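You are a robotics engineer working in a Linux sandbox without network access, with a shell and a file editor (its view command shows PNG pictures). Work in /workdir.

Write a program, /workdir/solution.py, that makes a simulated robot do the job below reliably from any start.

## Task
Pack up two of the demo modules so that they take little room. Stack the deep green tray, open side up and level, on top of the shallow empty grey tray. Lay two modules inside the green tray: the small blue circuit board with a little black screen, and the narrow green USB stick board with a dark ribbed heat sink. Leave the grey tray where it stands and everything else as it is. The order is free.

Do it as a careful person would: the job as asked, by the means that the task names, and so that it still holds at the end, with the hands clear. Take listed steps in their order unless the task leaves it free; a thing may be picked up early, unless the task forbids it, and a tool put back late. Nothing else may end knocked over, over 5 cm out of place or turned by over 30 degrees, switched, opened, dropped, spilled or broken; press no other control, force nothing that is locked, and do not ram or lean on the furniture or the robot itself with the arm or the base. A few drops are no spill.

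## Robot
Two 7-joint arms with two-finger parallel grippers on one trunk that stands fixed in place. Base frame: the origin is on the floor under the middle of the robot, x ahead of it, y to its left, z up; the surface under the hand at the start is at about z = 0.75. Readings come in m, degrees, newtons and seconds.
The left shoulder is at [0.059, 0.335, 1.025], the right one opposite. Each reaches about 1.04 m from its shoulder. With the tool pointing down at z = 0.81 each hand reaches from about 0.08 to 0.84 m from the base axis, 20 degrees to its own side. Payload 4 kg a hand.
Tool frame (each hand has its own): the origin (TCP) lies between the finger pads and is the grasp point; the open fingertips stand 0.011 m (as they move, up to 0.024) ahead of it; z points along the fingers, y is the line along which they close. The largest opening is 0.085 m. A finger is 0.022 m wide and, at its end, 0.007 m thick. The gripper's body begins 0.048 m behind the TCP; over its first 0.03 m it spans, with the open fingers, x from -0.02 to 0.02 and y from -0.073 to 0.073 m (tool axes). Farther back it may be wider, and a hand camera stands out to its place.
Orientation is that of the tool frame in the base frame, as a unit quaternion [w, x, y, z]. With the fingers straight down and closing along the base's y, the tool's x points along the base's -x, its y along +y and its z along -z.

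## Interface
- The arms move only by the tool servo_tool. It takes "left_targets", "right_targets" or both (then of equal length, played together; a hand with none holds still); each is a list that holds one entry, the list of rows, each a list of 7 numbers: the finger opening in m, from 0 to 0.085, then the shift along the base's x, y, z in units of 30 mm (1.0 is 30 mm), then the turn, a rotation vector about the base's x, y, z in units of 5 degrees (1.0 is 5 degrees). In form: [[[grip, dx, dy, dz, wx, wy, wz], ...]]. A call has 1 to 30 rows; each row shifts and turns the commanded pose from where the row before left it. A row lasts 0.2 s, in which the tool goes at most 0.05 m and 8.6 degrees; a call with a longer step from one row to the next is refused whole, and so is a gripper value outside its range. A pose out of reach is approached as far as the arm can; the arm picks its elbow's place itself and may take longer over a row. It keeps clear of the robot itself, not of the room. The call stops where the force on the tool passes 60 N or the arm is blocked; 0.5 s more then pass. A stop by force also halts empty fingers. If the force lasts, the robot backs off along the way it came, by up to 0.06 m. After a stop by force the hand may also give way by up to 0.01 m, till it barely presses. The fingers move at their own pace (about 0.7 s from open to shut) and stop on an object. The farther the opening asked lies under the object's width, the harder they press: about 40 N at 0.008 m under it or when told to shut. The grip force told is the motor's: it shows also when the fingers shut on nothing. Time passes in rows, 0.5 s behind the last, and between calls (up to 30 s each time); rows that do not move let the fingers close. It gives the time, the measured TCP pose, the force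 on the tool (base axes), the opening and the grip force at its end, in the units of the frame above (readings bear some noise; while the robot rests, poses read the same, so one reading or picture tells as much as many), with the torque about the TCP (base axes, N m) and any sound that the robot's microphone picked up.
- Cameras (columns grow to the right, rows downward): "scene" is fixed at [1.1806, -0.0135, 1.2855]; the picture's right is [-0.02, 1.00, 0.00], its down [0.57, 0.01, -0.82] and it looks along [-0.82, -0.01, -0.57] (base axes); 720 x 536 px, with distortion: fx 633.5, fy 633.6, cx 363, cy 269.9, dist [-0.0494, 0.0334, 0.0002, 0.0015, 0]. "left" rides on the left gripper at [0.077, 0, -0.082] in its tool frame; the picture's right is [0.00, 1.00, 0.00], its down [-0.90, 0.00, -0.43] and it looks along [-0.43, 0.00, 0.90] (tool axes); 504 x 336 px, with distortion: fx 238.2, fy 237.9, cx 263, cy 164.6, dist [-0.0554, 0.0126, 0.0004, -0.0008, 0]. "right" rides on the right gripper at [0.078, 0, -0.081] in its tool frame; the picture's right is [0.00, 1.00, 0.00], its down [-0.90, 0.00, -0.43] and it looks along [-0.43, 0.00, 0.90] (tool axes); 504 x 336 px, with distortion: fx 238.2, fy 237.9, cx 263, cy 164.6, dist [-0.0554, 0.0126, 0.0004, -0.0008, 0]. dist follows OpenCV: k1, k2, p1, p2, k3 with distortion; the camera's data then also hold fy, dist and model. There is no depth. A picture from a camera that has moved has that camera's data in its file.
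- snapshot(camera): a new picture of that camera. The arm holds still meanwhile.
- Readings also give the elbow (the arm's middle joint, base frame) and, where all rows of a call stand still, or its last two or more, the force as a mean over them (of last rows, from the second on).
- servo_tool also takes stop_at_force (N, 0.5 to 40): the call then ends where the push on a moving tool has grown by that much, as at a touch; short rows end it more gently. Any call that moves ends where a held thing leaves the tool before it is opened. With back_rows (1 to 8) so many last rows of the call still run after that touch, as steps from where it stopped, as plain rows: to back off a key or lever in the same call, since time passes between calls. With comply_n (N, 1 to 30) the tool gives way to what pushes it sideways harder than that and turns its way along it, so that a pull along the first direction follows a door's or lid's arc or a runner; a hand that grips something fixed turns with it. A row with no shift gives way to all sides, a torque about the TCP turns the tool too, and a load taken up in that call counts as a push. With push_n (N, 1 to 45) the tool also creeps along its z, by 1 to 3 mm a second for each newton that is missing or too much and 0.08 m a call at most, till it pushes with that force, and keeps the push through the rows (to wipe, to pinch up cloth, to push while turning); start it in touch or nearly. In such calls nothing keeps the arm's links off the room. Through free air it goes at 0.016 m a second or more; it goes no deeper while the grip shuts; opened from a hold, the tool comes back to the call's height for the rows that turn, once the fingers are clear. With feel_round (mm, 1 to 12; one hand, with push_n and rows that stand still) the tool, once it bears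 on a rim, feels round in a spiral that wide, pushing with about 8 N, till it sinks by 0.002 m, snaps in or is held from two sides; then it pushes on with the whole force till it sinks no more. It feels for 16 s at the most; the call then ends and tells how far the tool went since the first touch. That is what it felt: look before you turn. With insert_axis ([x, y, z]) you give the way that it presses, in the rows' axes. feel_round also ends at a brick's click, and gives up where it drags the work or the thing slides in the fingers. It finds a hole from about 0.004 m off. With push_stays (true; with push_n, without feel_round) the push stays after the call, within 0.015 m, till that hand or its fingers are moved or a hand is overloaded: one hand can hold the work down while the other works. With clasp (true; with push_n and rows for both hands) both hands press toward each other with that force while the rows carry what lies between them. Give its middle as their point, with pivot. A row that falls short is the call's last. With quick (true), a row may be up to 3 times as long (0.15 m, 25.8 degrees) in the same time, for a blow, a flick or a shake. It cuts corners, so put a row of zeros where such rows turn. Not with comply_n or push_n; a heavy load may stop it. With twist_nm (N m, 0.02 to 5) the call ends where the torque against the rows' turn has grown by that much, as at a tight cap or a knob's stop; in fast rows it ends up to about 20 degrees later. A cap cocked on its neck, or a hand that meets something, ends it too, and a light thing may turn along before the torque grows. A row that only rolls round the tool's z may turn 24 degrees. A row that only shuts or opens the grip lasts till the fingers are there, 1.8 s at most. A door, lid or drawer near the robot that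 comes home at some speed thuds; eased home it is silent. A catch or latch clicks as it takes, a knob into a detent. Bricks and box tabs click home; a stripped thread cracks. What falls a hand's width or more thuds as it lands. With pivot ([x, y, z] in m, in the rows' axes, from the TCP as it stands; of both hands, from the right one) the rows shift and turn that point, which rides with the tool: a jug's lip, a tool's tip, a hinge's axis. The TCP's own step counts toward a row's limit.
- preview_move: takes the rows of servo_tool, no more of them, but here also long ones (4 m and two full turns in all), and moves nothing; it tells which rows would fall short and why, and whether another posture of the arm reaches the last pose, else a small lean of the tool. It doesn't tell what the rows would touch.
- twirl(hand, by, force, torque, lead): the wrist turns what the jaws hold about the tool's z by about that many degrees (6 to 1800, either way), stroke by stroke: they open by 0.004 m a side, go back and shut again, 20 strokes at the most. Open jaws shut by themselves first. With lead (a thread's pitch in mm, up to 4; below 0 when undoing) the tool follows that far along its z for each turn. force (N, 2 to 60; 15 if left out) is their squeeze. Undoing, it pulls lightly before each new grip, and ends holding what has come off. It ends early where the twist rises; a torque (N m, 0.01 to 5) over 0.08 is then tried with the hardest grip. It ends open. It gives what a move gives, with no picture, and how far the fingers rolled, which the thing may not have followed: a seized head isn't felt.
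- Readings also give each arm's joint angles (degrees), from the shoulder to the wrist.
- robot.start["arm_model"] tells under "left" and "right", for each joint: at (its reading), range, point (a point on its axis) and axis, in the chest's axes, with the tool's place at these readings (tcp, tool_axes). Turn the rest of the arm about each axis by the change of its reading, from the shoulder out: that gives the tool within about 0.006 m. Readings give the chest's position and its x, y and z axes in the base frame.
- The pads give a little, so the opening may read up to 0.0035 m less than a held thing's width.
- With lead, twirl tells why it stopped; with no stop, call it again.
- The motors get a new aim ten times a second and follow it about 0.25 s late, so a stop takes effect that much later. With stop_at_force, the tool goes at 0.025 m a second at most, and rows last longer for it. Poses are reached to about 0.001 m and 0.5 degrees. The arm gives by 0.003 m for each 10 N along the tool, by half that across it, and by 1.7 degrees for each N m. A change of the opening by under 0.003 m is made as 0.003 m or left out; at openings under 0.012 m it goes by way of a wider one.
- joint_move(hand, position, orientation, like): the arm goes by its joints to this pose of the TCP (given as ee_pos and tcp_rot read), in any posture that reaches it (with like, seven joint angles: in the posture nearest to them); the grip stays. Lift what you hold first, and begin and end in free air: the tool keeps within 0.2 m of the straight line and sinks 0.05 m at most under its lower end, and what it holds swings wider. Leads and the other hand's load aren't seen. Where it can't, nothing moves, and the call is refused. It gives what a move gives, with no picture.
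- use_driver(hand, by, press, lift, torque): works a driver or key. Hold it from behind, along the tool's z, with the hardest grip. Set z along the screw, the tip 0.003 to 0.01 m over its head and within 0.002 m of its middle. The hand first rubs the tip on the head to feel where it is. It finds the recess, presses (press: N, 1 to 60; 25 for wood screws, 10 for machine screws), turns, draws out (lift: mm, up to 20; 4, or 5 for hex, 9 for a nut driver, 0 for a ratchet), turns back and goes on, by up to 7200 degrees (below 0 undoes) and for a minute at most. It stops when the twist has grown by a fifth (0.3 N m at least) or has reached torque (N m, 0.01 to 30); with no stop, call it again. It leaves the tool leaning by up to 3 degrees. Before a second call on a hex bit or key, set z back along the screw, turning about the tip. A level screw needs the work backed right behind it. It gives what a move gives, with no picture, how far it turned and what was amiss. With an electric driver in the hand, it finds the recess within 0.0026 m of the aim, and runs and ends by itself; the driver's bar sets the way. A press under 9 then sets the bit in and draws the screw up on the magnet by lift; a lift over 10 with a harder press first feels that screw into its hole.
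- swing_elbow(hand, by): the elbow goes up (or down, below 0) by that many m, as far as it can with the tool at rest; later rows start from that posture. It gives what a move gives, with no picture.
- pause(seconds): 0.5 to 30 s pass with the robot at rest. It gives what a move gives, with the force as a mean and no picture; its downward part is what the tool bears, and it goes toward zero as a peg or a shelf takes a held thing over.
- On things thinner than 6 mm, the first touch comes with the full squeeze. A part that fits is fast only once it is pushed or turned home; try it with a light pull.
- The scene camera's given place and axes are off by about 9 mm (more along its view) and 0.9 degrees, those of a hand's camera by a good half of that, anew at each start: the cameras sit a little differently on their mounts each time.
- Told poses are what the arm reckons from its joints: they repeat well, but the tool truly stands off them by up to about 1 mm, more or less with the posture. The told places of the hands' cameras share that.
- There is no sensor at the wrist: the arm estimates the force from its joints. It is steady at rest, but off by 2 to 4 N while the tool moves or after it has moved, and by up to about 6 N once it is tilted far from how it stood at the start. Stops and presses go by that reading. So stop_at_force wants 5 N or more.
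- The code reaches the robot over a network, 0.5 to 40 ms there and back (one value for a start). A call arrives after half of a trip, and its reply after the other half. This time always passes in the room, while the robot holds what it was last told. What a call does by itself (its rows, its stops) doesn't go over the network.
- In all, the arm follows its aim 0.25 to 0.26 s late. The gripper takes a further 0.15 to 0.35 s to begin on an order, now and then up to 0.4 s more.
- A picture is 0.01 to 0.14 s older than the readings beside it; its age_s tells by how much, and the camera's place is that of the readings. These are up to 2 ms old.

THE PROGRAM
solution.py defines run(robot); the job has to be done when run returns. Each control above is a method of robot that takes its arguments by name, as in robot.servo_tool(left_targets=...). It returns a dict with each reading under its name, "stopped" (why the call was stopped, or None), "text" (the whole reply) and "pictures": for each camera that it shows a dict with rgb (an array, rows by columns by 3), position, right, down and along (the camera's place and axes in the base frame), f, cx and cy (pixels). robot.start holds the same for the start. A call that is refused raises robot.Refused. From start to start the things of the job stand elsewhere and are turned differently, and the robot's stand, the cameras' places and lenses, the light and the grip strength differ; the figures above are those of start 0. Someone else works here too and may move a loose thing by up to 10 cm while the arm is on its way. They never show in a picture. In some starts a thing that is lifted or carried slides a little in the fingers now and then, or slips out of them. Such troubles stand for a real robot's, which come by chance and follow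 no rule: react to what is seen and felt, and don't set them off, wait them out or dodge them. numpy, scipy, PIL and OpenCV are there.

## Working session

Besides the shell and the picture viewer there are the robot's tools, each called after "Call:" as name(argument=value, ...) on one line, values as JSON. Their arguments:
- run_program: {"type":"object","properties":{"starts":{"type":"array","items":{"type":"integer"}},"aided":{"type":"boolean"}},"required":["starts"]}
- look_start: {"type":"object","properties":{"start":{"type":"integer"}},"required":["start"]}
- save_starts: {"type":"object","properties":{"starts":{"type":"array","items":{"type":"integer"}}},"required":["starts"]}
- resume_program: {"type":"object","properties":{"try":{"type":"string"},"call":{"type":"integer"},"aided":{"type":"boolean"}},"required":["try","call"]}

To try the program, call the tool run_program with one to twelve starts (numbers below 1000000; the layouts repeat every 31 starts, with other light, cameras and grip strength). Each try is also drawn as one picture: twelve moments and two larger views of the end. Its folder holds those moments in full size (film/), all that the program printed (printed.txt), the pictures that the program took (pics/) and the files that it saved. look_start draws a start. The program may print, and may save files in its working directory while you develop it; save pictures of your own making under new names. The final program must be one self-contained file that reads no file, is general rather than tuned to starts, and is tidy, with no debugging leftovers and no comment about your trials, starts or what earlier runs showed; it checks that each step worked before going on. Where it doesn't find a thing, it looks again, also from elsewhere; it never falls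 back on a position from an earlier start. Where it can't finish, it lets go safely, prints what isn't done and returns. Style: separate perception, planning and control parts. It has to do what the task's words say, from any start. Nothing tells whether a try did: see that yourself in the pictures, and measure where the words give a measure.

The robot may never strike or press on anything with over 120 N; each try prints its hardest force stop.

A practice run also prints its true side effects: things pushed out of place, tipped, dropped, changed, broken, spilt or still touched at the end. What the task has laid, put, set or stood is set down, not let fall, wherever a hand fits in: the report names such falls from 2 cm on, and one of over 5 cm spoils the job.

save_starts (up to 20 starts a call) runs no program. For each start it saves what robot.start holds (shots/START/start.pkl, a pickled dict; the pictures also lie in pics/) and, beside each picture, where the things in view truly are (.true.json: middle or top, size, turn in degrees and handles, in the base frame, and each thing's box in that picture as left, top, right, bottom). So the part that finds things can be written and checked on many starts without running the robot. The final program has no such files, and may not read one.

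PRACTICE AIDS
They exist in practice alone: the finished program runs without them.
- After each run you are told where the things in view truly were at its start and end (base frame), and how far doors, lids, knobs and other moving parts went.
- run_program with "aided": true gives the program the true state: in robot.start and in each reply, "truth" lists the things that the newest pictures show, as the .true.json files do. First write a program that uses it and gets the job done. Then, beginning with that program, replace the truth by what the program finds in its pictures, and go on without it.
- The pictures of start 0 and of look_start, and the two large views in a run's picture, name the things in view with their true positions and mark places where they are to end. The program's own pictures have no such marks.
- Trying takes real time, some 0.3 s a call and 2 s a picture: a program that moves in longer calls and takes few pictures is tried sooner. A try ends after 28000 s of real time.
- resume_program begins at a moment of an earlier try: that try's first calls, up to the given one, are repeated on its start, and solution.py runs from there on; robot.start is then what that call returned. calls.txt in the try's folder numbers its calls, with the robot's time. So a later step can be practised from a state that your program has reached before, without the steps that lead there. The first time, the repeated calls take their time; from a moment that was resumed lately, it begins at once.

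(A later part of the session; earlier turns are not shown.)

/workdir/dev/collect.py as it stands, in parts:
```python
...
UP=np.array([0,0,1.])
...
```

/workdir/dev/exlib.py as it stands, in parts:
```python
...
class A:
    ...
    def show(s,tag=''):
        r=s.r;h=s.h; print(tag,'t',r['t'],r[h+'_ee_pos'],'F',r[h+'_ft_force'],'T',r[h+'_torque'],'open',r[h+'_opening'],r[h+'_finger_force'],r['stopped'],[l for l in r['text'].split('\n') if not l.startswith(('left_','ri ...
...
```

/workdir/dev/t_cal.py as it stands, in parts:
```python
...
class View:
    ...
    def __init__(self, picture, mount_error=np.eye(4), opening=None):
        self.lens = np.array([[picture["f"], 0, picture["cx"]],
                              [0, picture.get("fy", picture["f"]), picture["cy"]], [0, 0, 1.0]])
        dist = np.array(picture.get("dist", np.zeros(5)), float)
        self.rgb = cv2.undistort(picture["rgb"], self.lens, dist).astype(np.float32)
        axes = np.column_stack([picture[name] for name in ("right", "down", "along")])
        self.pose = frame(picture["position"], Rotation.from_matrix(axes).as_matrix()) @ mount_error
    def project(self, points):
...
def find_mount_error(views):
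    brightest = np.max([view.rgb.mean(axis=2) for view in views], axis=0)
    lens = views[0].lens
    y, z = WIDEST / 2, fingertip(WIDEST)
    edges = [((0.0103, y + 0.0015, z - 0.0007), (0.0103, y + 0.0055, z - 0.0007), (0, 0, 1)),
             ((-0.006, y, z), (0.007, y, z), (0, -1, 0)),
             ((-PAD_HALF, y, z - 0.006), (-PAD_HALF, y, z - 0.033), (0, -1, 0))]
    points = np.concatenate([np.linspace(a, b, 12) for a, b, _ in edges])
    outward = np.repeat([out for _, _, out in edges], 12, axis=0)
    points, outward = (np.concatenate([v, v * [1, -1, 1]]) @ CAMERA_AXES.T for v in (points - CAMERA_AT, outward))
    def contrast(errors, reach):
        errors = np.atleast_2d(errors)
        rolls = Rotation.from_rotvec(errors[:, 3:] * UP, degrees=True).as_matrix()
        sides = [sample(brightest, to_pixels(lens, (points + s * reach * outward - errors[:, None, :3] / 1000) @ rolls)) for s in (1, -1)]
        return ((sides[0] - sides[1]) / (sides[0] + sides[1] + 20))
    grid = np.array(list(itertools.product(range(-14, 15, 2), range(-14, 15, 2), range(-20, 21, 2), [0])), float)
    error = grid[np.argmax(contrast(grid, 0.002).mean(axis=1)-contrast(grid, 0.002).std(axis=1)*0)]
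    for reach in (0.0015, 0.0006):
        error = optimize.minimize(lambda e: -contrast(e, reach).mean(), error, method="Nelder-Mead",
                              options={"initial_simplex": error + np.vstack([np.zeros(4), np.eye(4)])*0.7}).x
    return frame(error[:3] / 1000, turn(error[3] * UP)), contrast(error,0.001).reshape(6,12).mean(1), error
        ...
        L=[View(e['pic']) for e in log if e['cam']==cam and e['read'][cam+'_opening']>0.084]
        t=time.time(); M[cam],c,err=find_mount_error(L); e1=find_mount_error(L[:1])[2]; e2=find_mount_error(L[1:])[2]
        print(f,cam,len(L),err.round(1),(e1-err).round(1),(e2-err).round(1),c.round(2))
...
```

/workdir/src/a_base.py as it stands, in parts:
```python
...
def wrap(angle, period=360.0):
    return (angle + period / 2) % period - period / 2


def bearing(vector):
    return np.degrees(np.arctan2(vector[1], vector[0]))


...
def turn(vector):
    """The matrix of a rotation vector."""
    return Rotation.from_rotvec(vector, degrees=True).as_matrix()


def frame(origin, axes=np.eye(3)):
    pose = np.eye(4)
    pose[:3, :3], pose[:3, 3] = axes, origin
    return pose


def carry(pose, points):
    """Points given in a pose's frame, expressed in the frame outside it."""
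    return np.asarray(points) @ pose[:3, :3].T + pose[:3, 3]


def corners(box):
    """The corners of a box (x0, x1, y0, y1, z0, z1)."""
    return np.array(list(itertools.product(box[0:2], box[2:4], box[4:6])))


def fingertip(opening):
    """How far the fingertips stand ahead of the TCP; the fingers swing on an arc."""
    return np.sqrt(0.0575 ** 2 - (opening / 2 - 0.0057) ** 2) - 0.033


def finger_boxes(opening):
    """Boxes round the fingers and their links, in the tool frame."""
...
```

View /workdir/dev/m1.png

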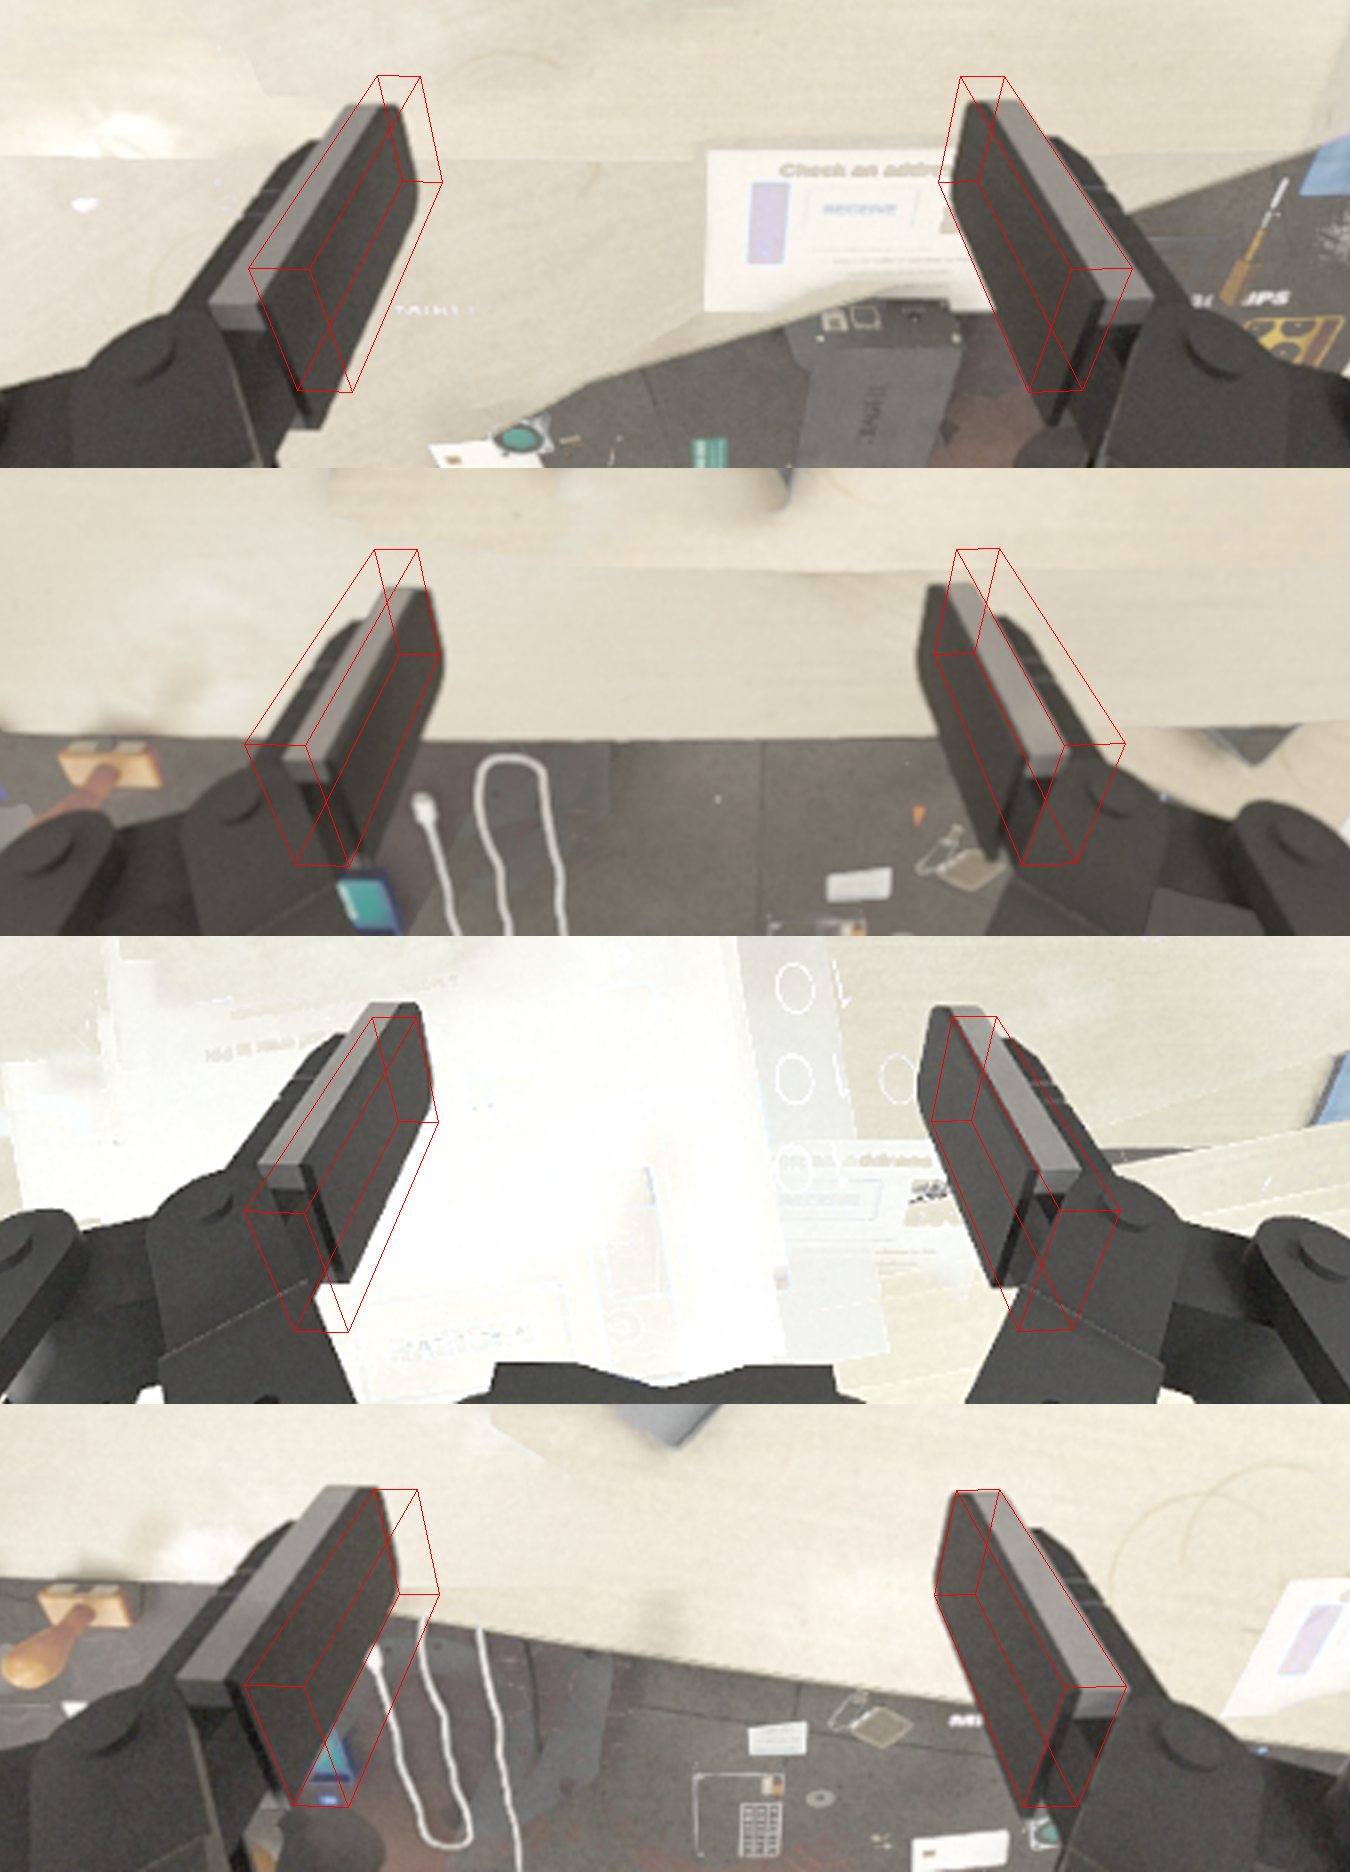

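```bash
cd /workdir; sed -i 's/; e1=find_mount_error(L\[:1\])\[2\]; e2=find_mount_error(L\[1:\])\[2\]//; s/^        print(f,cam,len(L).*$//' dev/t_cal.py; rm dev/m1.png; python3 dev/t_cal.py
```

```text
(no output)
```

View /workdir/dev/m1.png

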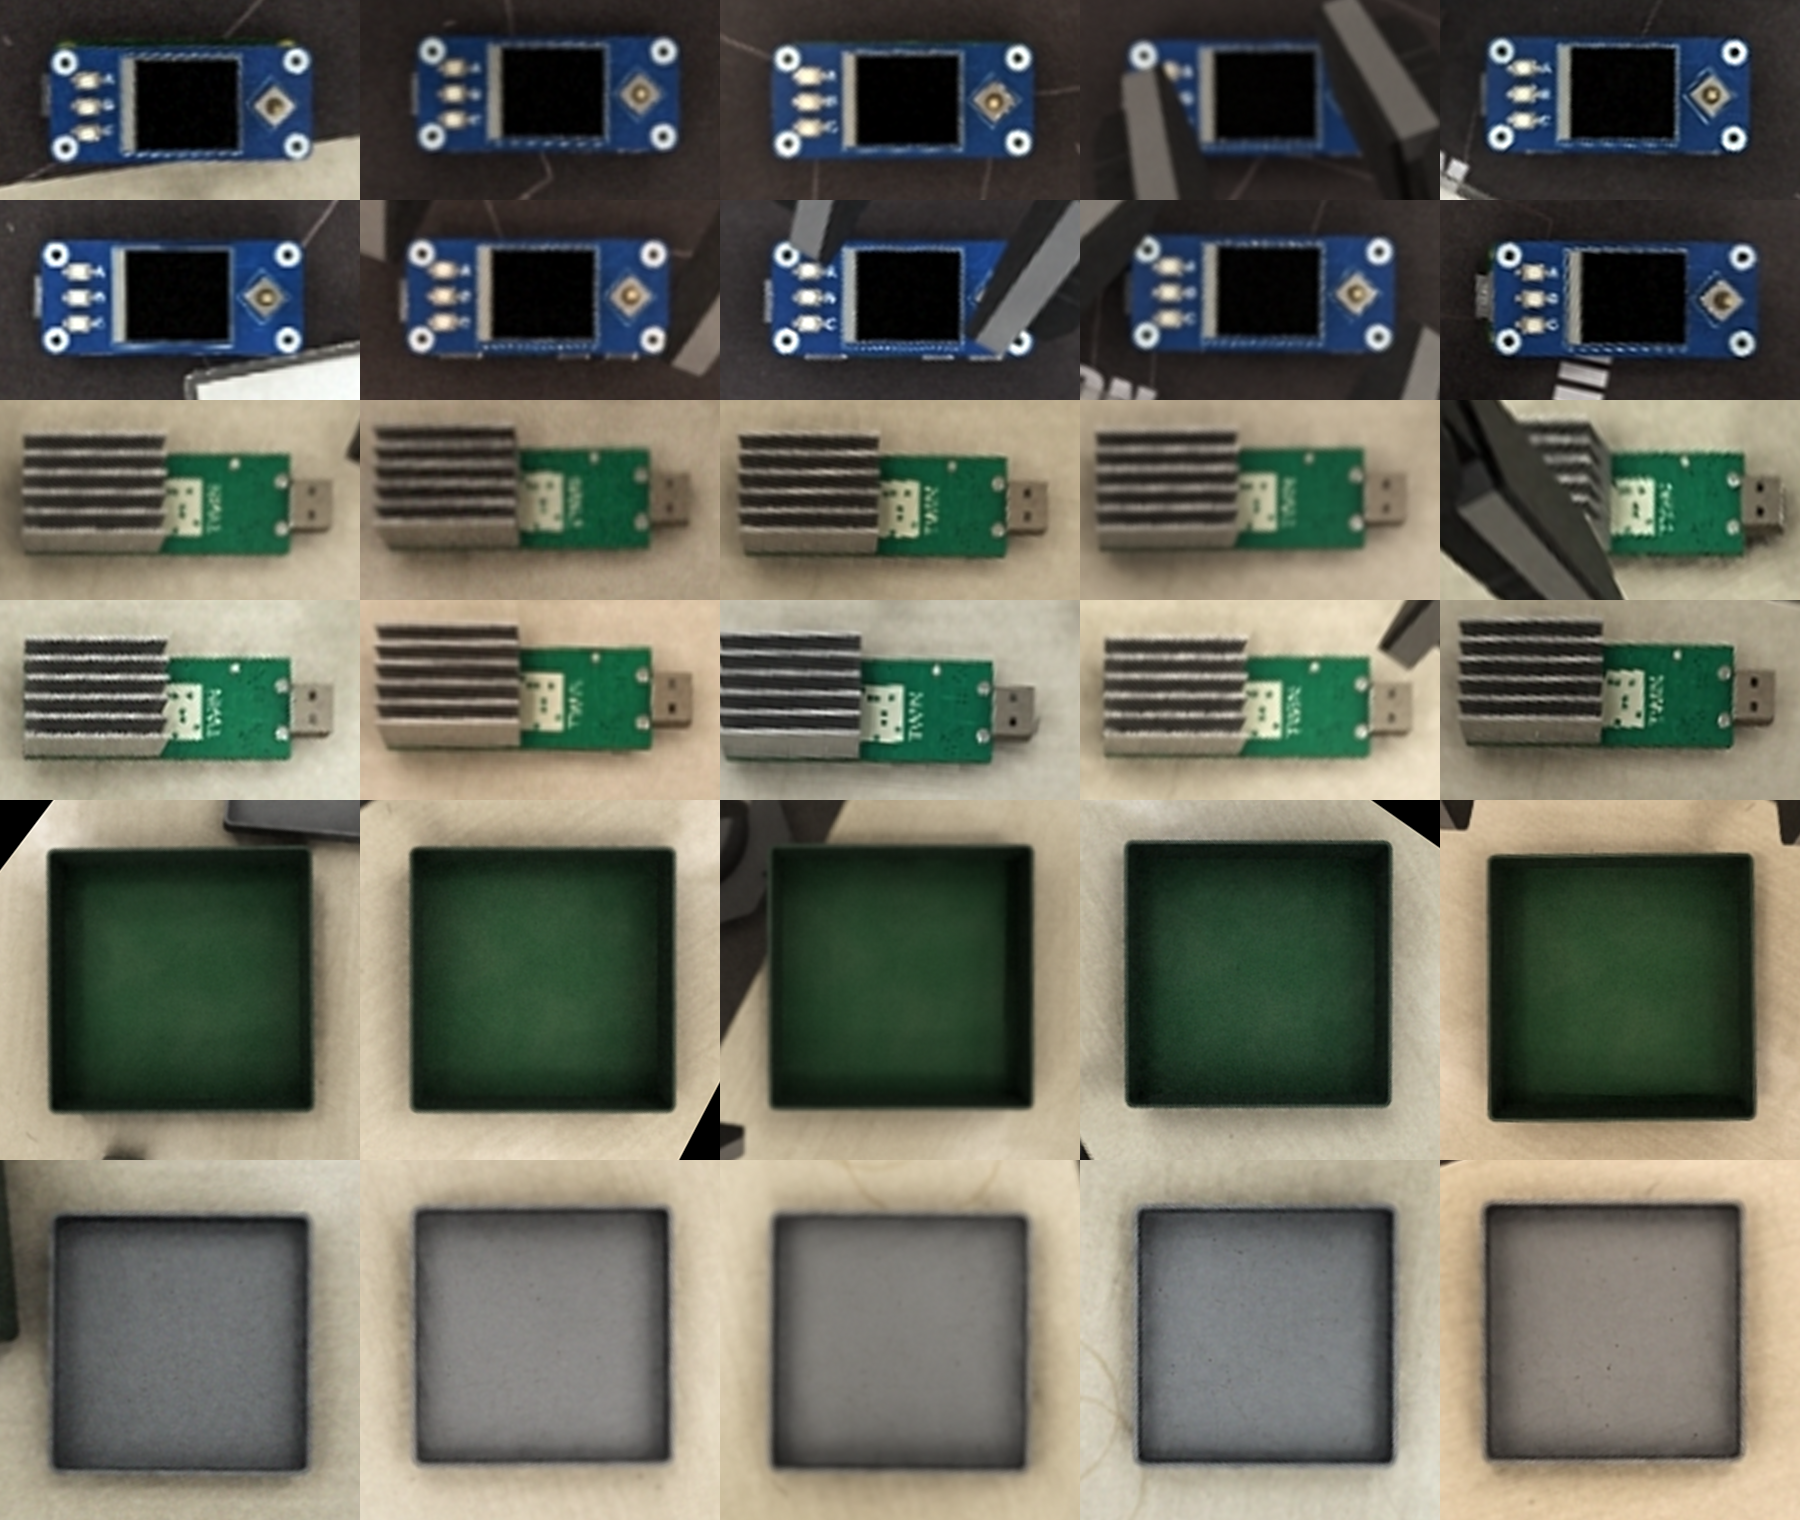

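```bash
cd /workdir; cat > src/b_things.py <<'E'

@dataclass(frozen=True, eq=False)
class Thing:
    """A thing as coloured boxes. Its origin is the middle of its foot; x runs along its length."""
    name: str
    size: np.ndarray
    boxes: np.ndarray
    colours: np.ndarray
    is_tray: bool
    grip_at: float = 0.0

    @property
    def hull(self):
        x, y, z = self.size
        return -x / 2, x / 2, -y / 2, y / 2, 0.0, z

    def middle(self, pose):
        return carry(pose, UP * self.size[2] / 2)


def build(name, size, parts, is_tray=False, grip_at=0.0):
    """A Thing from parts (box in mm, colour of its top, colour of its sides[, of its underside])."""
    return Thing(name, np.array(size) / 1000, np.array([part[0] for part in parts], np.float32) / 1000,
                 np.array([(part[1], part[2], part[-1]) for part in parts], np.float32), is_tray, grip_at)


def build_tray(name, side, height, wall, floor, shades):
    """A square tray; the shades are those of its rim, outside, inside, floor edge and floor."""
    rim, outside, inside, edge, middle = shades
    half = side / 2
    parts = [((-half + 1, half - 1, -half + 1, half - 1, 0, floor), edge, outside),
             ((-0.8 * half, 0.8 * half, -0.8 * half, 0.8 * half, 1, floor + 0.1), middle, middle)]
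    for outer, inner, shade in ((half, half - wall / 2, outside), (half - wall / 2, half - wall, inside)):
        for low, high in ((-outer, -inner), (inner, outer)):
            parts += [((low, high, -outer, outer, 0, height), rim, shade),
                      ((-outer, outer, low, high, 0, height), rim, shade)]
    return build(name, (side, side, height), parts, is_tray=True)


def build_board():
    blue, green, black, white = (22, 55, 115), (25, 60, 25), (6, 6, 6), (200, 205, 210)
    steel, shadow = (135, 132, 125), (18, 20, 18)
    parts = [((-33, 33, -14.5, 14.5, 11, 12.8), blue, shadow),
             ((-33, 33, -14.5, 14.5, 1.5, 3), shadow, green),
             ((-26, 26, -10, 13, 3, 11), shadow, shadow),
             ((-35.5, -30, -4, 7, 3, 5), (70, 68, 70), shadow),
             ((-11.7, 13.7, -11.6, 11.6, 12.8, 15), black, black),
             ((-15.5, -11.7, -11.6, 11.6, 12.8, 15), steel, shadow),
             ((19, 26.4, -3.7, 3.7, 12.8, 15.5), (150, 140, 120), (70, 70, 70))]
    parts += [((-26, -20.6, y - 1.7, y + 1.7, 12.8, 14.5), (195, 188, 175), steel) for y in (-6.5, 0, 6.5)]
    for x, y in itertools.product((-29, 29), (-10.7, 10.7)):
        parts += [((x - 2.8, x + 2.8, y - 2.8, y + 2.8, 12.7, 12.9), white, white),
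                  ((x - 1.1, x + 1.1, y - 1.1, y + 1.1, 12.7, 13.0), shadow, shadow)]
    return build("blue board", (66, 29, 16), parts)


def build_stick():
    green, steel, dark = (28, 105, 68), (135, 126, 114), (48, 44, 42)
    parts = [((-43, 30.5, -12.7, 12.7, 1.5, 3.2), green, (30, 70, 50), green),
             ((30.5, 43, -6, 6, 0.5, 5), steel, (100, 94, 86), steel),
             ((-4.5, 6, -7, 7, 3, 4), (180, 182, 155), steel),
             ((-42.6, -5, -12.3, 12.3, 3.2, 6), dark, (90, 84, 78))]
    parts += [((x - 1.4, x + 1.4, y - 1.4, y + 1.4, 3, 3.6), (170, 175, 160), steel)
              for x, y in ((28, -5.7), (28, 5.7))]
    parts += [((-42.6, -5, y - 0.8, y + 0.8, 6, 17), (150, 144, 136), dark) for y in np.linspace(-11.8, 11.8, 6)]
    parts += [((-42.6, -5, y - 0.2, y + 0.2, 3.2, 17), steel, steel) for y in (-12.8, 12.8)]
    return build("USB stick board", (86, 26, 17), parts, grip_at=-0.018)


GREEN_WALL, GREEN_FLOOR = 0.003, 0.002
GREEN = build_tray("green tray", 150, 28, GREEN_WALL * 1000, GREEN_FLOOR * 1000,
                   [(42, 60, 46), (30, 42, 33), (15, 28, 19), (24, 50, 30), (40, 80, 48)])
GREY = build_tray("grey tray", 104, 12, 2, 2,
                  [(120, 120, 120), (72, 71, 70), (58, 57, 57), (98, 97, 98), (128, 128, 130)])
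BOARD, STICK = build_board(), build_stick()
MODULES = (BOARD, STICK)

E
cat > src/c_percep.py <<'E'

# ======================================================================================
# Perception: pictures in, poses and heights out
# ======================================================================================

WOOD = np.array([208.0, 198.0, 176.0], np.float32)
TINT = np.array([[0.333, 0.333, 0.333], [-0.5, -0.3, 0.8], [-0.7, 1.4, -0.7]], np.float32).T
RESTING = (0, 1, 5)
FREE = (0, 1, 2, 3, 4, 5)


def features(rgb):
    """Log brightness, blueness and greenness: a change of exposure only shifts the first."""
    return np.log(np.maximum(rgb, 0) + np.float32(20)) @ TINT


def blur(image, sigma):
    return cv2.GaussianBlur(image, (0, 0), sigma, borderType=cv2.BORDER_REPLICATE)


def spread(image, known, sigma):
    """A smooth image that follows the known pixels and fills in the others."""
    weight = known.astype(np.float32)[..., None]
    both = np.concatenate([image * weight, weight], axis=2)
    both = blur(both, sigma) + 0.01 * blur(both, 3 * sigma) + 1e-5 * both.mean(axis=(0, 1))
    return both[..., :-1] / np.maximum(both[..., -1:], 1e-12)


def sample(image, pixels):
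    """The image's values at an array of (column, row) places; zero outside it."""
    grid = np.asarray(pixels, np.float32)
    values = cv2.remap(image, grid.reshape(-1, *grid.shape[-2:]), None, cv2.INTER_LINEAR)
    return values.reshape(grid.shape[:-1] + image.shape[2:])


def to_pixels(lens, local):
    return local[..., :2] / np.maximum(local[..., 2:], 0.01) * lens[[0, 1], [0, 1]] + lens[:2, 2]


def white_balance(rgb):
    """Channel gains that give the bright part of a picture the tint of the table's wood."""
    pixels = rgb.reshape(-1, 3).astype(np.float32)
    pixels = pixels[pixels.max(axis=1) < 253]
    level = pixels.mean(axis=1)
    gains = WOOD / np.median(pixels[level >= np.percentile(level, 85)], axis=0)
    return np.clip(gains / gains.mean(), 0.85, 1.15)


class View:
    """An undistorted picture, the pinhole camera that took it, and which pixels show the room."""

    def __init__(self, picture, gains, mount_error=np.eye(4), opening=None):
        self.lens = np.array([[picture["f"], 0, picture["cx"]],
                              [0, picture.get("fy", picture["f"]), picture["cy"]], [0, 0, 1.0]])
        dist = np.array(picture.get("dist", np.zeros(5)), float)
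        self.rgb = cv2.undistort(picture["rgb"], self.lens, dist).astype(np.float32) * np.float32(gains)
        self.open = cv2.undistort(np.ones(self.rgb.shape[:2], np.float32), self.lens, dist)
        axes = np.column_stack([picture[name] for name in ("right", "down", "along")])
        told = frame(picture["position"], Rotation.from_matrix(axes).as_matrix())
        self.pose = told @ mount_error
        self.tool = told @ np.linalg.inv(frame(CAMERA_AT, CAMERA_AXES.T))
        if opening is not None:
            for box in finger_boxes(opening):
                self.hide(carry(self.tool, corners(box)))

    def hide(self, points):
        """Leave out the pixels that a convex body with these corners covers."""
        outline = cv2.convexHull(np.round(self.project(points)).astype(np.int32))
        cv2.fillConvexPoly(self.open, outline, 0)
        cv2.polylines(self.open, [outline], True, 0, 4)

    def project(self, points):
        return to_pixels(self.lens, (np.asarray(points) - self.pose[:3, 3]) @ self.pose[:3, :3])

    def rays(self, pixels):
        plane = (pixels - self.lens[:2, 2]) / self.lens[[0, 1], [0, 1]]
        return np.concatenate([plane, np.ones_like(plane[..., :1])], axis=-1) @ self.pose[:3, :3].T

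    def at_height(self, pixels, z):
        """Where the pixels' rays come down to a height."""
        rays = self.rays(pixels)
        return self.pose[:3, 3] + rays * ((z - self.pose[2, 3]) / np.minimum(rays[..., 2], -0.05))[..., None]


def find_mount_error(views):
    """How a hand camera sits off its told place, from where its wide open fingers show.

    The fingers keep their place in all pictures, so the brightest value of each pixel shows
    them against a light ground. Gives None while one of their edges lacks contrast.
    """
    brightest = np.max([view.rgb.mean(axis=2) for view in views], axis=0)
    y, z = WIDEST / 2, fingertip(WIDEST)
    edges = [((0.0103, y + 0.0015, z - 0.0007), (0.0103, y + 0.0055, z - 0.0007), (0, 0, 1)),
             ((-0.006, y, z), (0.007, y, z), (0, -1, 0)),
             ((-PAD_HALF, y, z - 0.006), (-PAD_HALF, y, z - 0.033), (0, -1, 0))]
    points = np.concatenate([np.linspace(start, end, 12) for start, end, _ in edges])
    outward = np.repeat([out for _, _, out in edges], 12, axis=0)
    points, outward = (np.concatenate([one, one * [1, -1, 1]]) @ CAMERA_AXES.T
                       for one in (points - CAMERA_AT, outward))

    def contrast(errors, span):
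        """For errors (shift in mm, roll), how much lighter it is just outside each edge than inside."""
        errors = np.atleast_2d(errors)
        rolls = turn(errors[:, 3:] * UP)
        outside, inside = (sample(brightest, to_pixels(views[0].lens, (
            points + side * span * outward - errors[:, None, :3] / 1000) @ rolls)) for side in (1, -1))
        return ((outside - inside) / (outside + inside + 20)).reshape(len(errors), 6, -1).mean(axis=2)

    grid = np.array(list(itertools.product(range(-14, 15, 2), range(-14, 15, 2), range(-22, 23, 2), [0.0])))
    error = grid[np.argmax(contrast(grid, 0.002).sum(axis=1))]
    for span in (0.0015, 0.0006):
        error = optimize.minimize(lambda trial: -contrast(trial, span).sum(), error, method="Nelder-Mead",
                                  options={"initial_simplex": error + 0.7 * np.eye(5, 4)}).x
    if np.any(contrast(error, 0.001) < [0.08, 0.4, 0.4] * 2):
        return None
    return frame(error[:3] / 1000, turn(error[3] * UP))


def cast(thing, origins, rays):
    """For rays in the thing's frame: whether they hit it, how far along, and the colour there."""
    slope = (1 / np.where(np.abs(rays) < 1e-9, 1e-9, rays)).astype(np.float32)
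    origins = np.asarray(origins, np.float32)
    enter, leave = [], []
    for axis in range(3):
        low, high = ((thing.boxes[:, 2 * axis + end] - origins[..., axis, None]) * slope[..., axis, None]
                     for end in (0, 1))
        enter.append(np.minimum(low, high))
        leave.append(np.maximum(low, high))
    first = np.maximum.reduce(enter)
    first[(first >= np.minimum.reduce(leave)) | (first < 0)] = np.inf
    box = first.argmin(axis=-1)[..., None]
    depth = np.take_along_axis(first, box, -1)[..., 0]
    level = np.take_along_axis(enter[2], box, -1)[..., 0] == depth
    face = np.where(level, np.where(rays[..., 2] < 0, 0, 2), 1)
    return np.isfinite(depth), depth, thing.colours[box[..., 0], face]


class Patch:
    """A thing drawn at a pose over its surroundings in one view, to be compared with that view."""

    def __init__(self, view, thing, pose, sigma):
        self.view, self.usable = view, False
        hull = view.project(carry(pose, corners(thing.hull)))
        low, high = np.maximum(hull.min(axis=0), 0), np.minimum(hull.max(axis=0), view.open.shape[::-1])
        if np.any(high - low < 4):
            return
        step = max(0.4, np.linalg.norm(high - low) / (130 if thing.is_tray else 85))
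        margin = (3 * sigma + 6) * step
        pixels = np.dstack(np.meshgrid(*(np.arange(a - margin, b + margin, step) for a, b in zip(low, high))))
        jitter = np.random.default_rng(0).uniform(-step / 2, step / 2, pixels.shape)
        eye = carry(np.linalg.inv(pose), view.pose[:3, 3])
        hit, depth, colour = cast(thing, eye, view.rays(pixels + jitter) @ pose[:3, :3])
        shown = sample(view.open, pixels) > 0.99
        if (hit & shown).sum() < 60:
            return
        gap, nearest = ndimage.distance_transform_edt(~hit, return_indices=True)
        self.image = spread(view.rgb, view.open > 0.99, sigma * step) if sigma * step > 0.5 else view.rgb
        seen = sample(self.image, pixels)
        ground = spread(sample(view.rgb, pixels), shown & (gap > sigma + 1.5), sigma + 1.5)
        soft = np.hypot(sigma, 0.8 / step)
        cover = blur(hit.astype(np.float32), soft)[..., None]
        drawn = blur(colour * hit[..., None], soft)
        core = hit & shown & (cover[..., 0] >= min(0.9, np.median(cover[hit & shown])))
        self.gain = np.clip(np.median((seen - (1 - cover) * ground)[core].sum(1) / drawn[core].sum(1)), 0.4, 2.2)
        used = shown & (gap < 2 * soft + 1)
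        self.points = (eye + view.rays(pixels) @ pose[:3, :3] * depth[tuple(nearest)][..., None])[used]
        self.expected = features(self.gain * drawn + (1 - cover) * ground)[used]
        self.ground, self.core = features(ground)[used], core[used]
        whole = cv2.contourArea(cv2.convexHull(hull.astype(np.float32)))
        self.share = (hit & shown).sum() * step ** 2 / max(whole, 1)
        self.usable = True

    def seen(self, pose):
        pixels = np.clip(self.view.project(carry(pose, self.points)), 0, np.array(self.image.shape[1::-1]) - 1)
        return features(sample(self.image, pixels))

    def scores(self, pose):
        seen = self.seen(pose)
        left, whole = (np.sum((seen - other) ** 2) for other in (self.expected, self.ground))
        a, b = (values[self.core] - [values[self.core, 0].mean(), 0, 0] for values in (seen, self.expected))
        return 1 - left / max(whole, 1e-6), 2 * np.sum(a * b) / max(np.sum(a * a) + np.sum(b * b), 1e-6)


def nudge(thing, pose, change):
    """The pose shifted (mm) and turned (degrees) about the thing's middle, in base axes."""
    middle = thing.middle(pose)
    return frame(middle + change[:3] / 1000, turn(change[3:])) @ frame(-middle) @ pose


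@dataclass
class Sighting:
    pose: np.ndarray
    explained: float = 0.0
    likeness: float = 0.0
    share: float = 0.0
    gain: float = 1.0


def fit(views, thing, pose, freedom=RESTING, sigmas=(4, 2.5, 1.5, 1)):
    """Move a pose, from coarse to fine, until the drawn thing matches the views best."""
    steps = np.eye(6)[list(freedom)] * 0.5
    for sigma in (*sigmas, None):
        patches = [patch for patch in (Patch(view, thing, pose, sigma or 1) for view in views) if patch.usable]
        if not patches:
            return Sighting(pose)
        if sigma is None:
            break
        expected = np.concatenate([patch.expected for patch in patches])

        def misfit(trial):
            return np.concatenate([patch.seen(trial) for patch in patches]) - expected

        for _ in range(5):
            residual = misfit(pose)
            size = np.linalg.norm(residual, axis=1, keepdims=True)
            weight = 1 / np.sqrt(1 + (size / max(2.5 * np.median(size), 0.25)) ** 2)
            slopes = np.stack([((misfit(nudge(thing, pose, step)) - residual) * weight).ravel() for step in steps])
            normal = slopes @ slopes.T
            change = -np.linalg.solve(normal + (1e-3 * np.trace(normal) / len(steps) + 1e-9) * np.eye(len(steps)),
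                                      slopes @ (residual * weight).ravel()) @ steps
            pose = nudge(thing, pose, np.clip(change, -3 * sigma, 3 * sigma))
            if np.abs(change).max() < 0.05 * sigma:
                break
    explained, likeness = np.mean([patch.scores(pose) for patch in patches], axis=0)
    return Sighting(pose, explained, likeness, max(patch.share for patch in patches), patches[0].gain)


def propose(view, thing, floor, lie=np.eye(3), count=4):
    """Likely poses of a thing that rests on a level floor, by matching its top view to the picture's."""
    cell = thing.size[0] / 26
    heights = (corners(thing.hull) @ lie.T)[:, 2]
    z = floor + 0.65 * np.ptp(heights)
    rows, columns = view.open.shape
    reach = view.at_height(np.array([[0, 0], [columns, 0], [0, rows], [columns, rows]], float), z)
    low, high = np.maximum(reach.min(axis=0)[:2], [0.1, -1.1]), np.minimum(reach.max(axis=0)[:2], [1.15, 1.1])
    if np.any(high - low < 4 * cell):
        return []
    x, y = np.meshgrid(*(np.arange(a, b, cell) for a, b in zip(low, high)))
    pixels = view.project(np.dstack([x, y, np.full_like(x, z)]))
    span = np.linalg.norm(view.pose[:3, 3] - [*(low + high) / 2, z])
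    shown = sample(view.open, pixels) > 0.99
    top = features(sample(blur(view.rgb, max(0.3, 0.3 * cell * view.lens[0, 0] / span)), pixels))
    top[..., :1] -= spread(top[..., :1], shown, 6)
    top *= shown[..., None]
    power = np.sum(top ** 2, axis=2)

    side = (np.arange(3 * 45) - 67) * cell / 3
    above = np.dstack([*np.meshgrid(side, side), np.ones((len(side),) * 2)])
    best, best_yaw = np.zeros_like(power), np.zeros_like(power)
    hit, _, colour = cast(thing, above @ lie + UP * thing.size[2] / 2, np.broadcast_to(-UP @ lie, above.shape))
    sheet = np.dstack([np.where(hit[..., None], colour, WOOD if thing.is_tray else colour[hit].mean(axis=0)), hit])
    for yaw in range(0, 90 if thing.is_tray else 360, 10):
        turned = cv2.warpAffine(sheet.astype(np.float32), cv2.getRotationMatrix2D((67, 67), -yaw, 1),
                                hit.shape, borderMode=cv2.BORDER_REPLICATE)
        small = blur(cv2.resize(turned, (45, 45), interpolation=cv2.INTER_AREA), 0.6)
        mask = (small[..., 3] > 0.5).astype(np.float32)
        mask = cv2.dilate(mask, np.ones((7, 7))) if thing.is_tray else mask
        model = features(small[..., :3])
        model[..., 0] -= blur(model[..., 0], 6)
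        model[..., 0] -= np.average(model[..., 0], weights=mask)
        model *= mask[..., None]
        match = sum(cv2.filter2D(top[..., k], -1, model[..., k], borderType=cv2.BORDER_CONSTANT) for k in range(3))
        energy = cv2.filter2D(power, -1, mask, borderType=cv2.BORDER_CONSTANT)
        score = 2 * match / (energy + np.sum(model ** 2))
        best_yaw[score > best] = yaw
        best = np.maximum(best, score)
    peaks = np.argwhere((best == ndimage.maximum_filter(best, 9)) & (best > 0.2))
    poses = []
    for row, column in sorted(peaks, key=lambda peak: -best[tuple(peak)])[:count]:
        axes = turn(UP * best_yaw[row, column]) @ lie
        middle = np.array([x[row, column], y[row, column], floor + np.ptp(heights) / 2])
        poses.append(frame(middle - axes @ UP * thing.size[2] / 2, axes))
    return poses

E
cat > dev/pl.py <<'E'
import os,sys,pickle,glob,time
sys.path.insert(0,'dev'); from pm import pm
for _f in sorted(glob.glob('src/[a-d]*.py')): exec(compile(open(_f).read(),_f,'exec'))
NAMES={'blue signer board':BOARD,'green stick miner':STICK,'green dice tray':GREEN,'grey plate tray':GREY}
def true_poses(truth):
    out={}
    for t in truth:
        if t['name'] in NAMES and 'centre' in t:
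            th=NAMES[t['name']]
            out[th]=frame([*t['centre'][:2],t['foot_top_z'][0]],turn(UP*(t['yaw']+(90 if th is STICK else 0))))
    return out
def load(f):
    log=pickle.load(open(f,'rb')); M={'scene':np.eye(4)}; G={}
    for cam in ('left','right','scene'):
        es=[e for e in log if e['cam']==cam]; G[cam]=white_balance(es[0]['pic']['rgb'])
        if cam!='scene': M[cam]=find_mount_error([View(e['pic'],G[cam]) for e in es if e['read'][cam+'_opening']>0.084])
    for e in log:
        c=e['cam']; e['cal']=M[c] is not None and c!='scene'
        e['view']=View(e['pic'],G[c],M[c] if M[c] is not None else np.eye(4),None if c=='scene' else e['read'][c+'_opening'])
    return log
def err(th,p,q):
    return (p[:3,3]-q[:3,3])*1000, wrap(bearing(p[:3,0])-bearing(q[:3,0]),90 if th.is_tray else 360)
def draw(view,items,scale=2,mask=True):
    im=view.rgb.clip(0,255).astype(np.uint8)[...,::-1].copy()
    if mask: im[view.open<0.5]=im[view.open<0.5]//2+np.array([60,0,60],np.uint8)
    im=cv2.resize(im,None,fx=scale,fy=scale,interpolation=cv2.INTER_CUBIC)
    for th,pose,col in items:
        uv=(view.project(carry(pose,corners(th.hull)))+.5)*scale
        for i in range(8):
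            for b in (1,2,4):
                if i&b: cv2.line(im,tuple(uv[i].astype(int).tolist()),tuple(uv[i^b].astype(int).tolist()),col,1)
    return im
E
cat > dev/t_det.py <<'E'
exec(open('dev/pl.py').read())
rows=[]
for f in sorted(glob.glob('data/c*.pkl')):
    for i,e in enumerate(load(f)):
        if e['tag']=='stereo' or e['tag']=='end': continue
        T=true_poses(e['truth']); v=e['view']
        for th in (GREEN,GREY,BOARD,STICK):
            t0=time.time(); P=propose(v,th,TABLE); t1=time.time()
            S=[fit([v],th,p) for p in P]; t2=time.time()
            vis=0
            if th in T:
                pa=Patch(v,th,T[th],1); vis=pa.share if pa.usable else 0
            for k,s in enumerate(S):
                d,a=err(th,s.pose,T[th]) if th in T else (np.ones(3)*999,0)
                rows.append((f,i,e['tag'],e['cam'],e['cal'],th.name,k,vis,d,a,s.explained,s.likeness,s.share,s.gain,t1-t0,t2-t1,s.pose))
            if not S: rows.append((f,i,e['tag'],e['cam'],e['cal'],th.name,-1,vis,np.ones(3)*999,0,0,0,0,0,t1-t0,0,None))
pickle.dump(rows,open('dev/det.pkl','wb'))
E
cat > dev/r_det.py <<'E'
import pickle,numpy as np,sys
rows=pickle.load(open('dev/det.pkl','rb'))
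np.set_printoptions(precision=2,suppress=True,linewidth=200)
for n in ('green tray','grey tray','blue board','USB stick board'):
    R=[r for r in rows if r[5]==n]
    good=lambda r: np.hypot(*r[8][:2])<(8 if r[4] else 40) and abs(r[9])<12
    print('==',n,'time',np.mean([r[14] for r in R]).round(2),np.mean([r[15] for r in R]).round(2))
    pics={}
    for r in R: pics.setdefault(r[:2],[]).append(r)
    miss=[(k[0][5:-4],k[1],v[0][2],v[0][3],round(float(v[0][7]),2)) for k,v in pics.items() if v[0][7]>0.5 and not any(good(r) for r in v)]
    print(' visible',sum(v[0][7]>0.5 for v in pics.values()),'missed',miss)
    G=[max([r for r in v if good(r)],key=lambda r:r[10]+r[11]) for v in pics.values() if any(good(r) for r in v)]
    G=[r for r in G if r[12]>0.4]
    print(' rank',np.bincount([min(r[6] for r in v if good(r)) for v in pics.values() if any(good(r) for r in v)]))
    print(' good expl',np.percentile([r[10] for r in G],[0,5,20,50]),'like',np.percentile([r[11] for r in G],[0,5,20,50]),'gain',np.percentile([r[13] for r in G],[0,50,100]))
    key={'green tray':'green','grey tray':'grey','blue board':'board','USB stick board':'stick'}[n]
    for kind in ('look','near'):
        C=[r for r in G if r[4] and r[2]==key+' '+kind]
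        if C: E=np.array([[*r[8][:2],r[9]] for r in C]); print('  ',kind,len(C),'err mean',E.mean(0),'sd',E.std(0),'max',np.abs(E).max(0))
    Bd=sorted([r for r in R if not good(r) and r[12]>0.3],key=lambda r:-min(r[10],r[11]))[:5]
    for r in Bd: print('   false',r[0][5:-4],r[1],r[2],r[3],'vis %.2f'%r[7],r[8][:2],'%.0f'%r[9],np.array(r[10:14]))
E
time python3 dev/t_det.py && python3 dev/r_det.py
```

```text
== green tray time 0.05 0.76
 visible 58 missed []
 rank [76  1  1]
 good expl [0.93 0.95 0.97 0.97] like [0.87 0.92 0.94 0.95] gain [0.69 1.02 1.38]
   look 8 err mean [0.31 0.94 0.1 ] sd [1.49 1.29 0.25] max [3.14 3.12 0.5 ]
   near 8 err mean [ 0.11  0.45 -0.  ] sd [0.94 0.87 0.45] max [1.88 2.28 0.91]
   false c52 1 start right vis 0.52 [-18.16   8.11] -14 [0.4  0.39 0.59 1.16]
   false c59 2 start scene vis 1.00 [-310.54  600.32] 4 [0.38 0.21 1.   1.68]
   false c33 1 start right vis 0.99 [-154.72 -356.34] -26 [0.25 0.14 0.59 1.06]
   false c56 5 green look right vis 1.00 [-202.06  178.9 ] 12 [0.56 0.14 0.47 1.11]
   false c56 3 grey look right vis 0.33 [-54.65   5.31] -1 [0.12 0.53 0.3  1.18]
== grey tray time 0.08 0.65
 visible 44 missed [('c31', 0, 'start', 'left', 0.95), ('c40', 2, 'start', 'scene', 1.0), ('c52', 2, 'start', 'scene', 1.0)]
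 rank [41  6  1  1]
 good expl [0.84 0.9  0.93 0.95] like [0.61 0.78 0.81 0.84] gain [0.75 1.01 1.26]
   look 5 err mean [ 1.75  1.21 -0.05] sd [1.54 0.92 0.4 ] max [3.64 2.03 0.79]
   near 5 err mean [ 2.59  0.95 -0.11] sd [1.67 1.2  0.32] max [4.14 2.35 0.73]
   false c47 0 start left vis 0.00 [142.07 596.24] 17 [0.84 0.59 0.99 1.9 ]
   false c47 14 board near left vis 0.00 [326.87 648.25] 12 [0.55 0.52 0.69 0.66]
   false c59 2 start scene vis 1.00 [-213.89  877.4 ] 36 [0.71 0.49 1.   0.6 ]
   false c47 3 grey look right vis 1.00 [ 142.97 -165.05] 18 [0.9  0.39 0.42 0.49]
   false c40 4 grey near right vis 0.96 [1.03 9.1 ] 1 [0.78 0.39 0.94 0.89]
== blue board time 0.56 0.51
 visible 37 missed []
 rank [38]
 good expl [0.26 0.58 0.78 0.87] like [0.73 0.83 0.9  0.93] gain [0.87 1.14 1.98]
   look 9 err mean [ 0.76  0.31 -0.  ] sd [1.12 1.16 0.3 ] max [2.79 2.39 0.66]
   near 9 err mean [ 0.52 -0.05  0.04] sd [1.05 1.14 0.27] max [2.01 2.18 0.45]
   false c56 0 start left vis 0.86 [-184.93  -19.1 ] -177 [0.57 0.7  0.68 1.6 ]
   false c40 0 start left vis 0.85 [-170.66 -141.36] -155 [0.52 0.72 0.63 2.17]
   false c40 0 start left vis 0.85 [-106.08  -29.83] 36 [0.5  0.71 0.56 1.96]
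   false c56 0 start left vis 0.86 [-211.47 -144.95] 94 [0.49 0.53 0.87 1.12]
   false c59 14 board near left vis 0.95 [-14.5  42. ] 3 [0.49 0.59 0.39 1.43]
== USB stick board time 0.34 0.56
 visible 51 missed [('c31', 0, 'start', 'left', 0.78), ('c31', 5, 'green look', 'left', 0.78), ('c31', 6, 'green near', 'left', 0.72), ('c32', 0, 'start', 'left', 0.76), ('c32', 1, 'start', 'right', 0.7), ('c32', 5, 'green look', 'right', 0.73), ('c33', 0, 'start', 'left', 0.75), ('c33', 2, 'start', 'scene', 0.77), ('c33', 8, 'stick near', 'left', 0.77), ('c40', 0, 'start', 'left', 0.74), ('c40', 1, 'start', 'right', 0.69), ('c40', 2, 'start', 'scene', 0.78), ('c40', 5, 'green look', 'right', 0.74), ('c47', 2, 'start', 'scene', 0.73), ('c47', 5, 'green look', 'right', 0.56), ('c47', 7, 'stick look', 'left', 0.85), ('c48', 0, 'start', 'left', 0.76), ('c48', 1, 'start', 'right', 0.67), ('c48', 2, 'start', 'scene', 0.77), ('c48', 6, 'green near', 'left', 0.74), ('c52', 0, 'start', 'left', 0.72), ('c52', 5, 'green look', 'left', 0.77), ('c56', 0, 'start', 'left', 0.74), ('c56', 7, 'stick look', 'left', 0.85), ('c56', 8, 'stick near', 'left', 0.76), ('c59', 0, 'start', 'left', 0.76), ('c59', 1, 'start', 'right', 0.69), ('c59', 2, 'start', 'scene', 0.74), ('c61', 0, 'start', 'left', 0.79), ('c61', 2, 'start', 'scene', 0.75), ('c61', 8, 'stick near', 'left', 0.76)]
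 rank [ 0  2 11  9]
 good expl [0.86 0.89 0.91 0.92] like [0.87 0.91 0.92 0.94] gain [0.76 1.07 1.27]
   look 8 err mean [-0.12  1.21 -0.16] sd [1.3  0.57 0.19] max [2.19 2.05 0.43]
   near 7 err mean [0.47 0.85 1.26] sd [1.09 1.28 0.43] max [1.7  3.49 1.95]
   false c52 14 board near left vis 0.00 [  43.15 -259.98] -44 [0.62 0.67 0.31 0.46]
   false c59 8 stick near left vis 0.78 [ 0.09 35.81] -177 [0.59 0.78 0.62 1.63]
   false c48 8 stick near left vis 0.78 [-0.   35.72] -175 [0.57 0.77 0.62 1.5 ]
   false c61 8 stick near left vis 0.76 [-27.78  23.95] -177 [0.51 0.72 0.78 1.27]
   false c33 0 start left vis 0.75 [-0.19 31.43] -177 [0.49 0.75 0.76 1.7 ]
real	6m17.171s
user	6m15.067s
sys	0m2.745s
```

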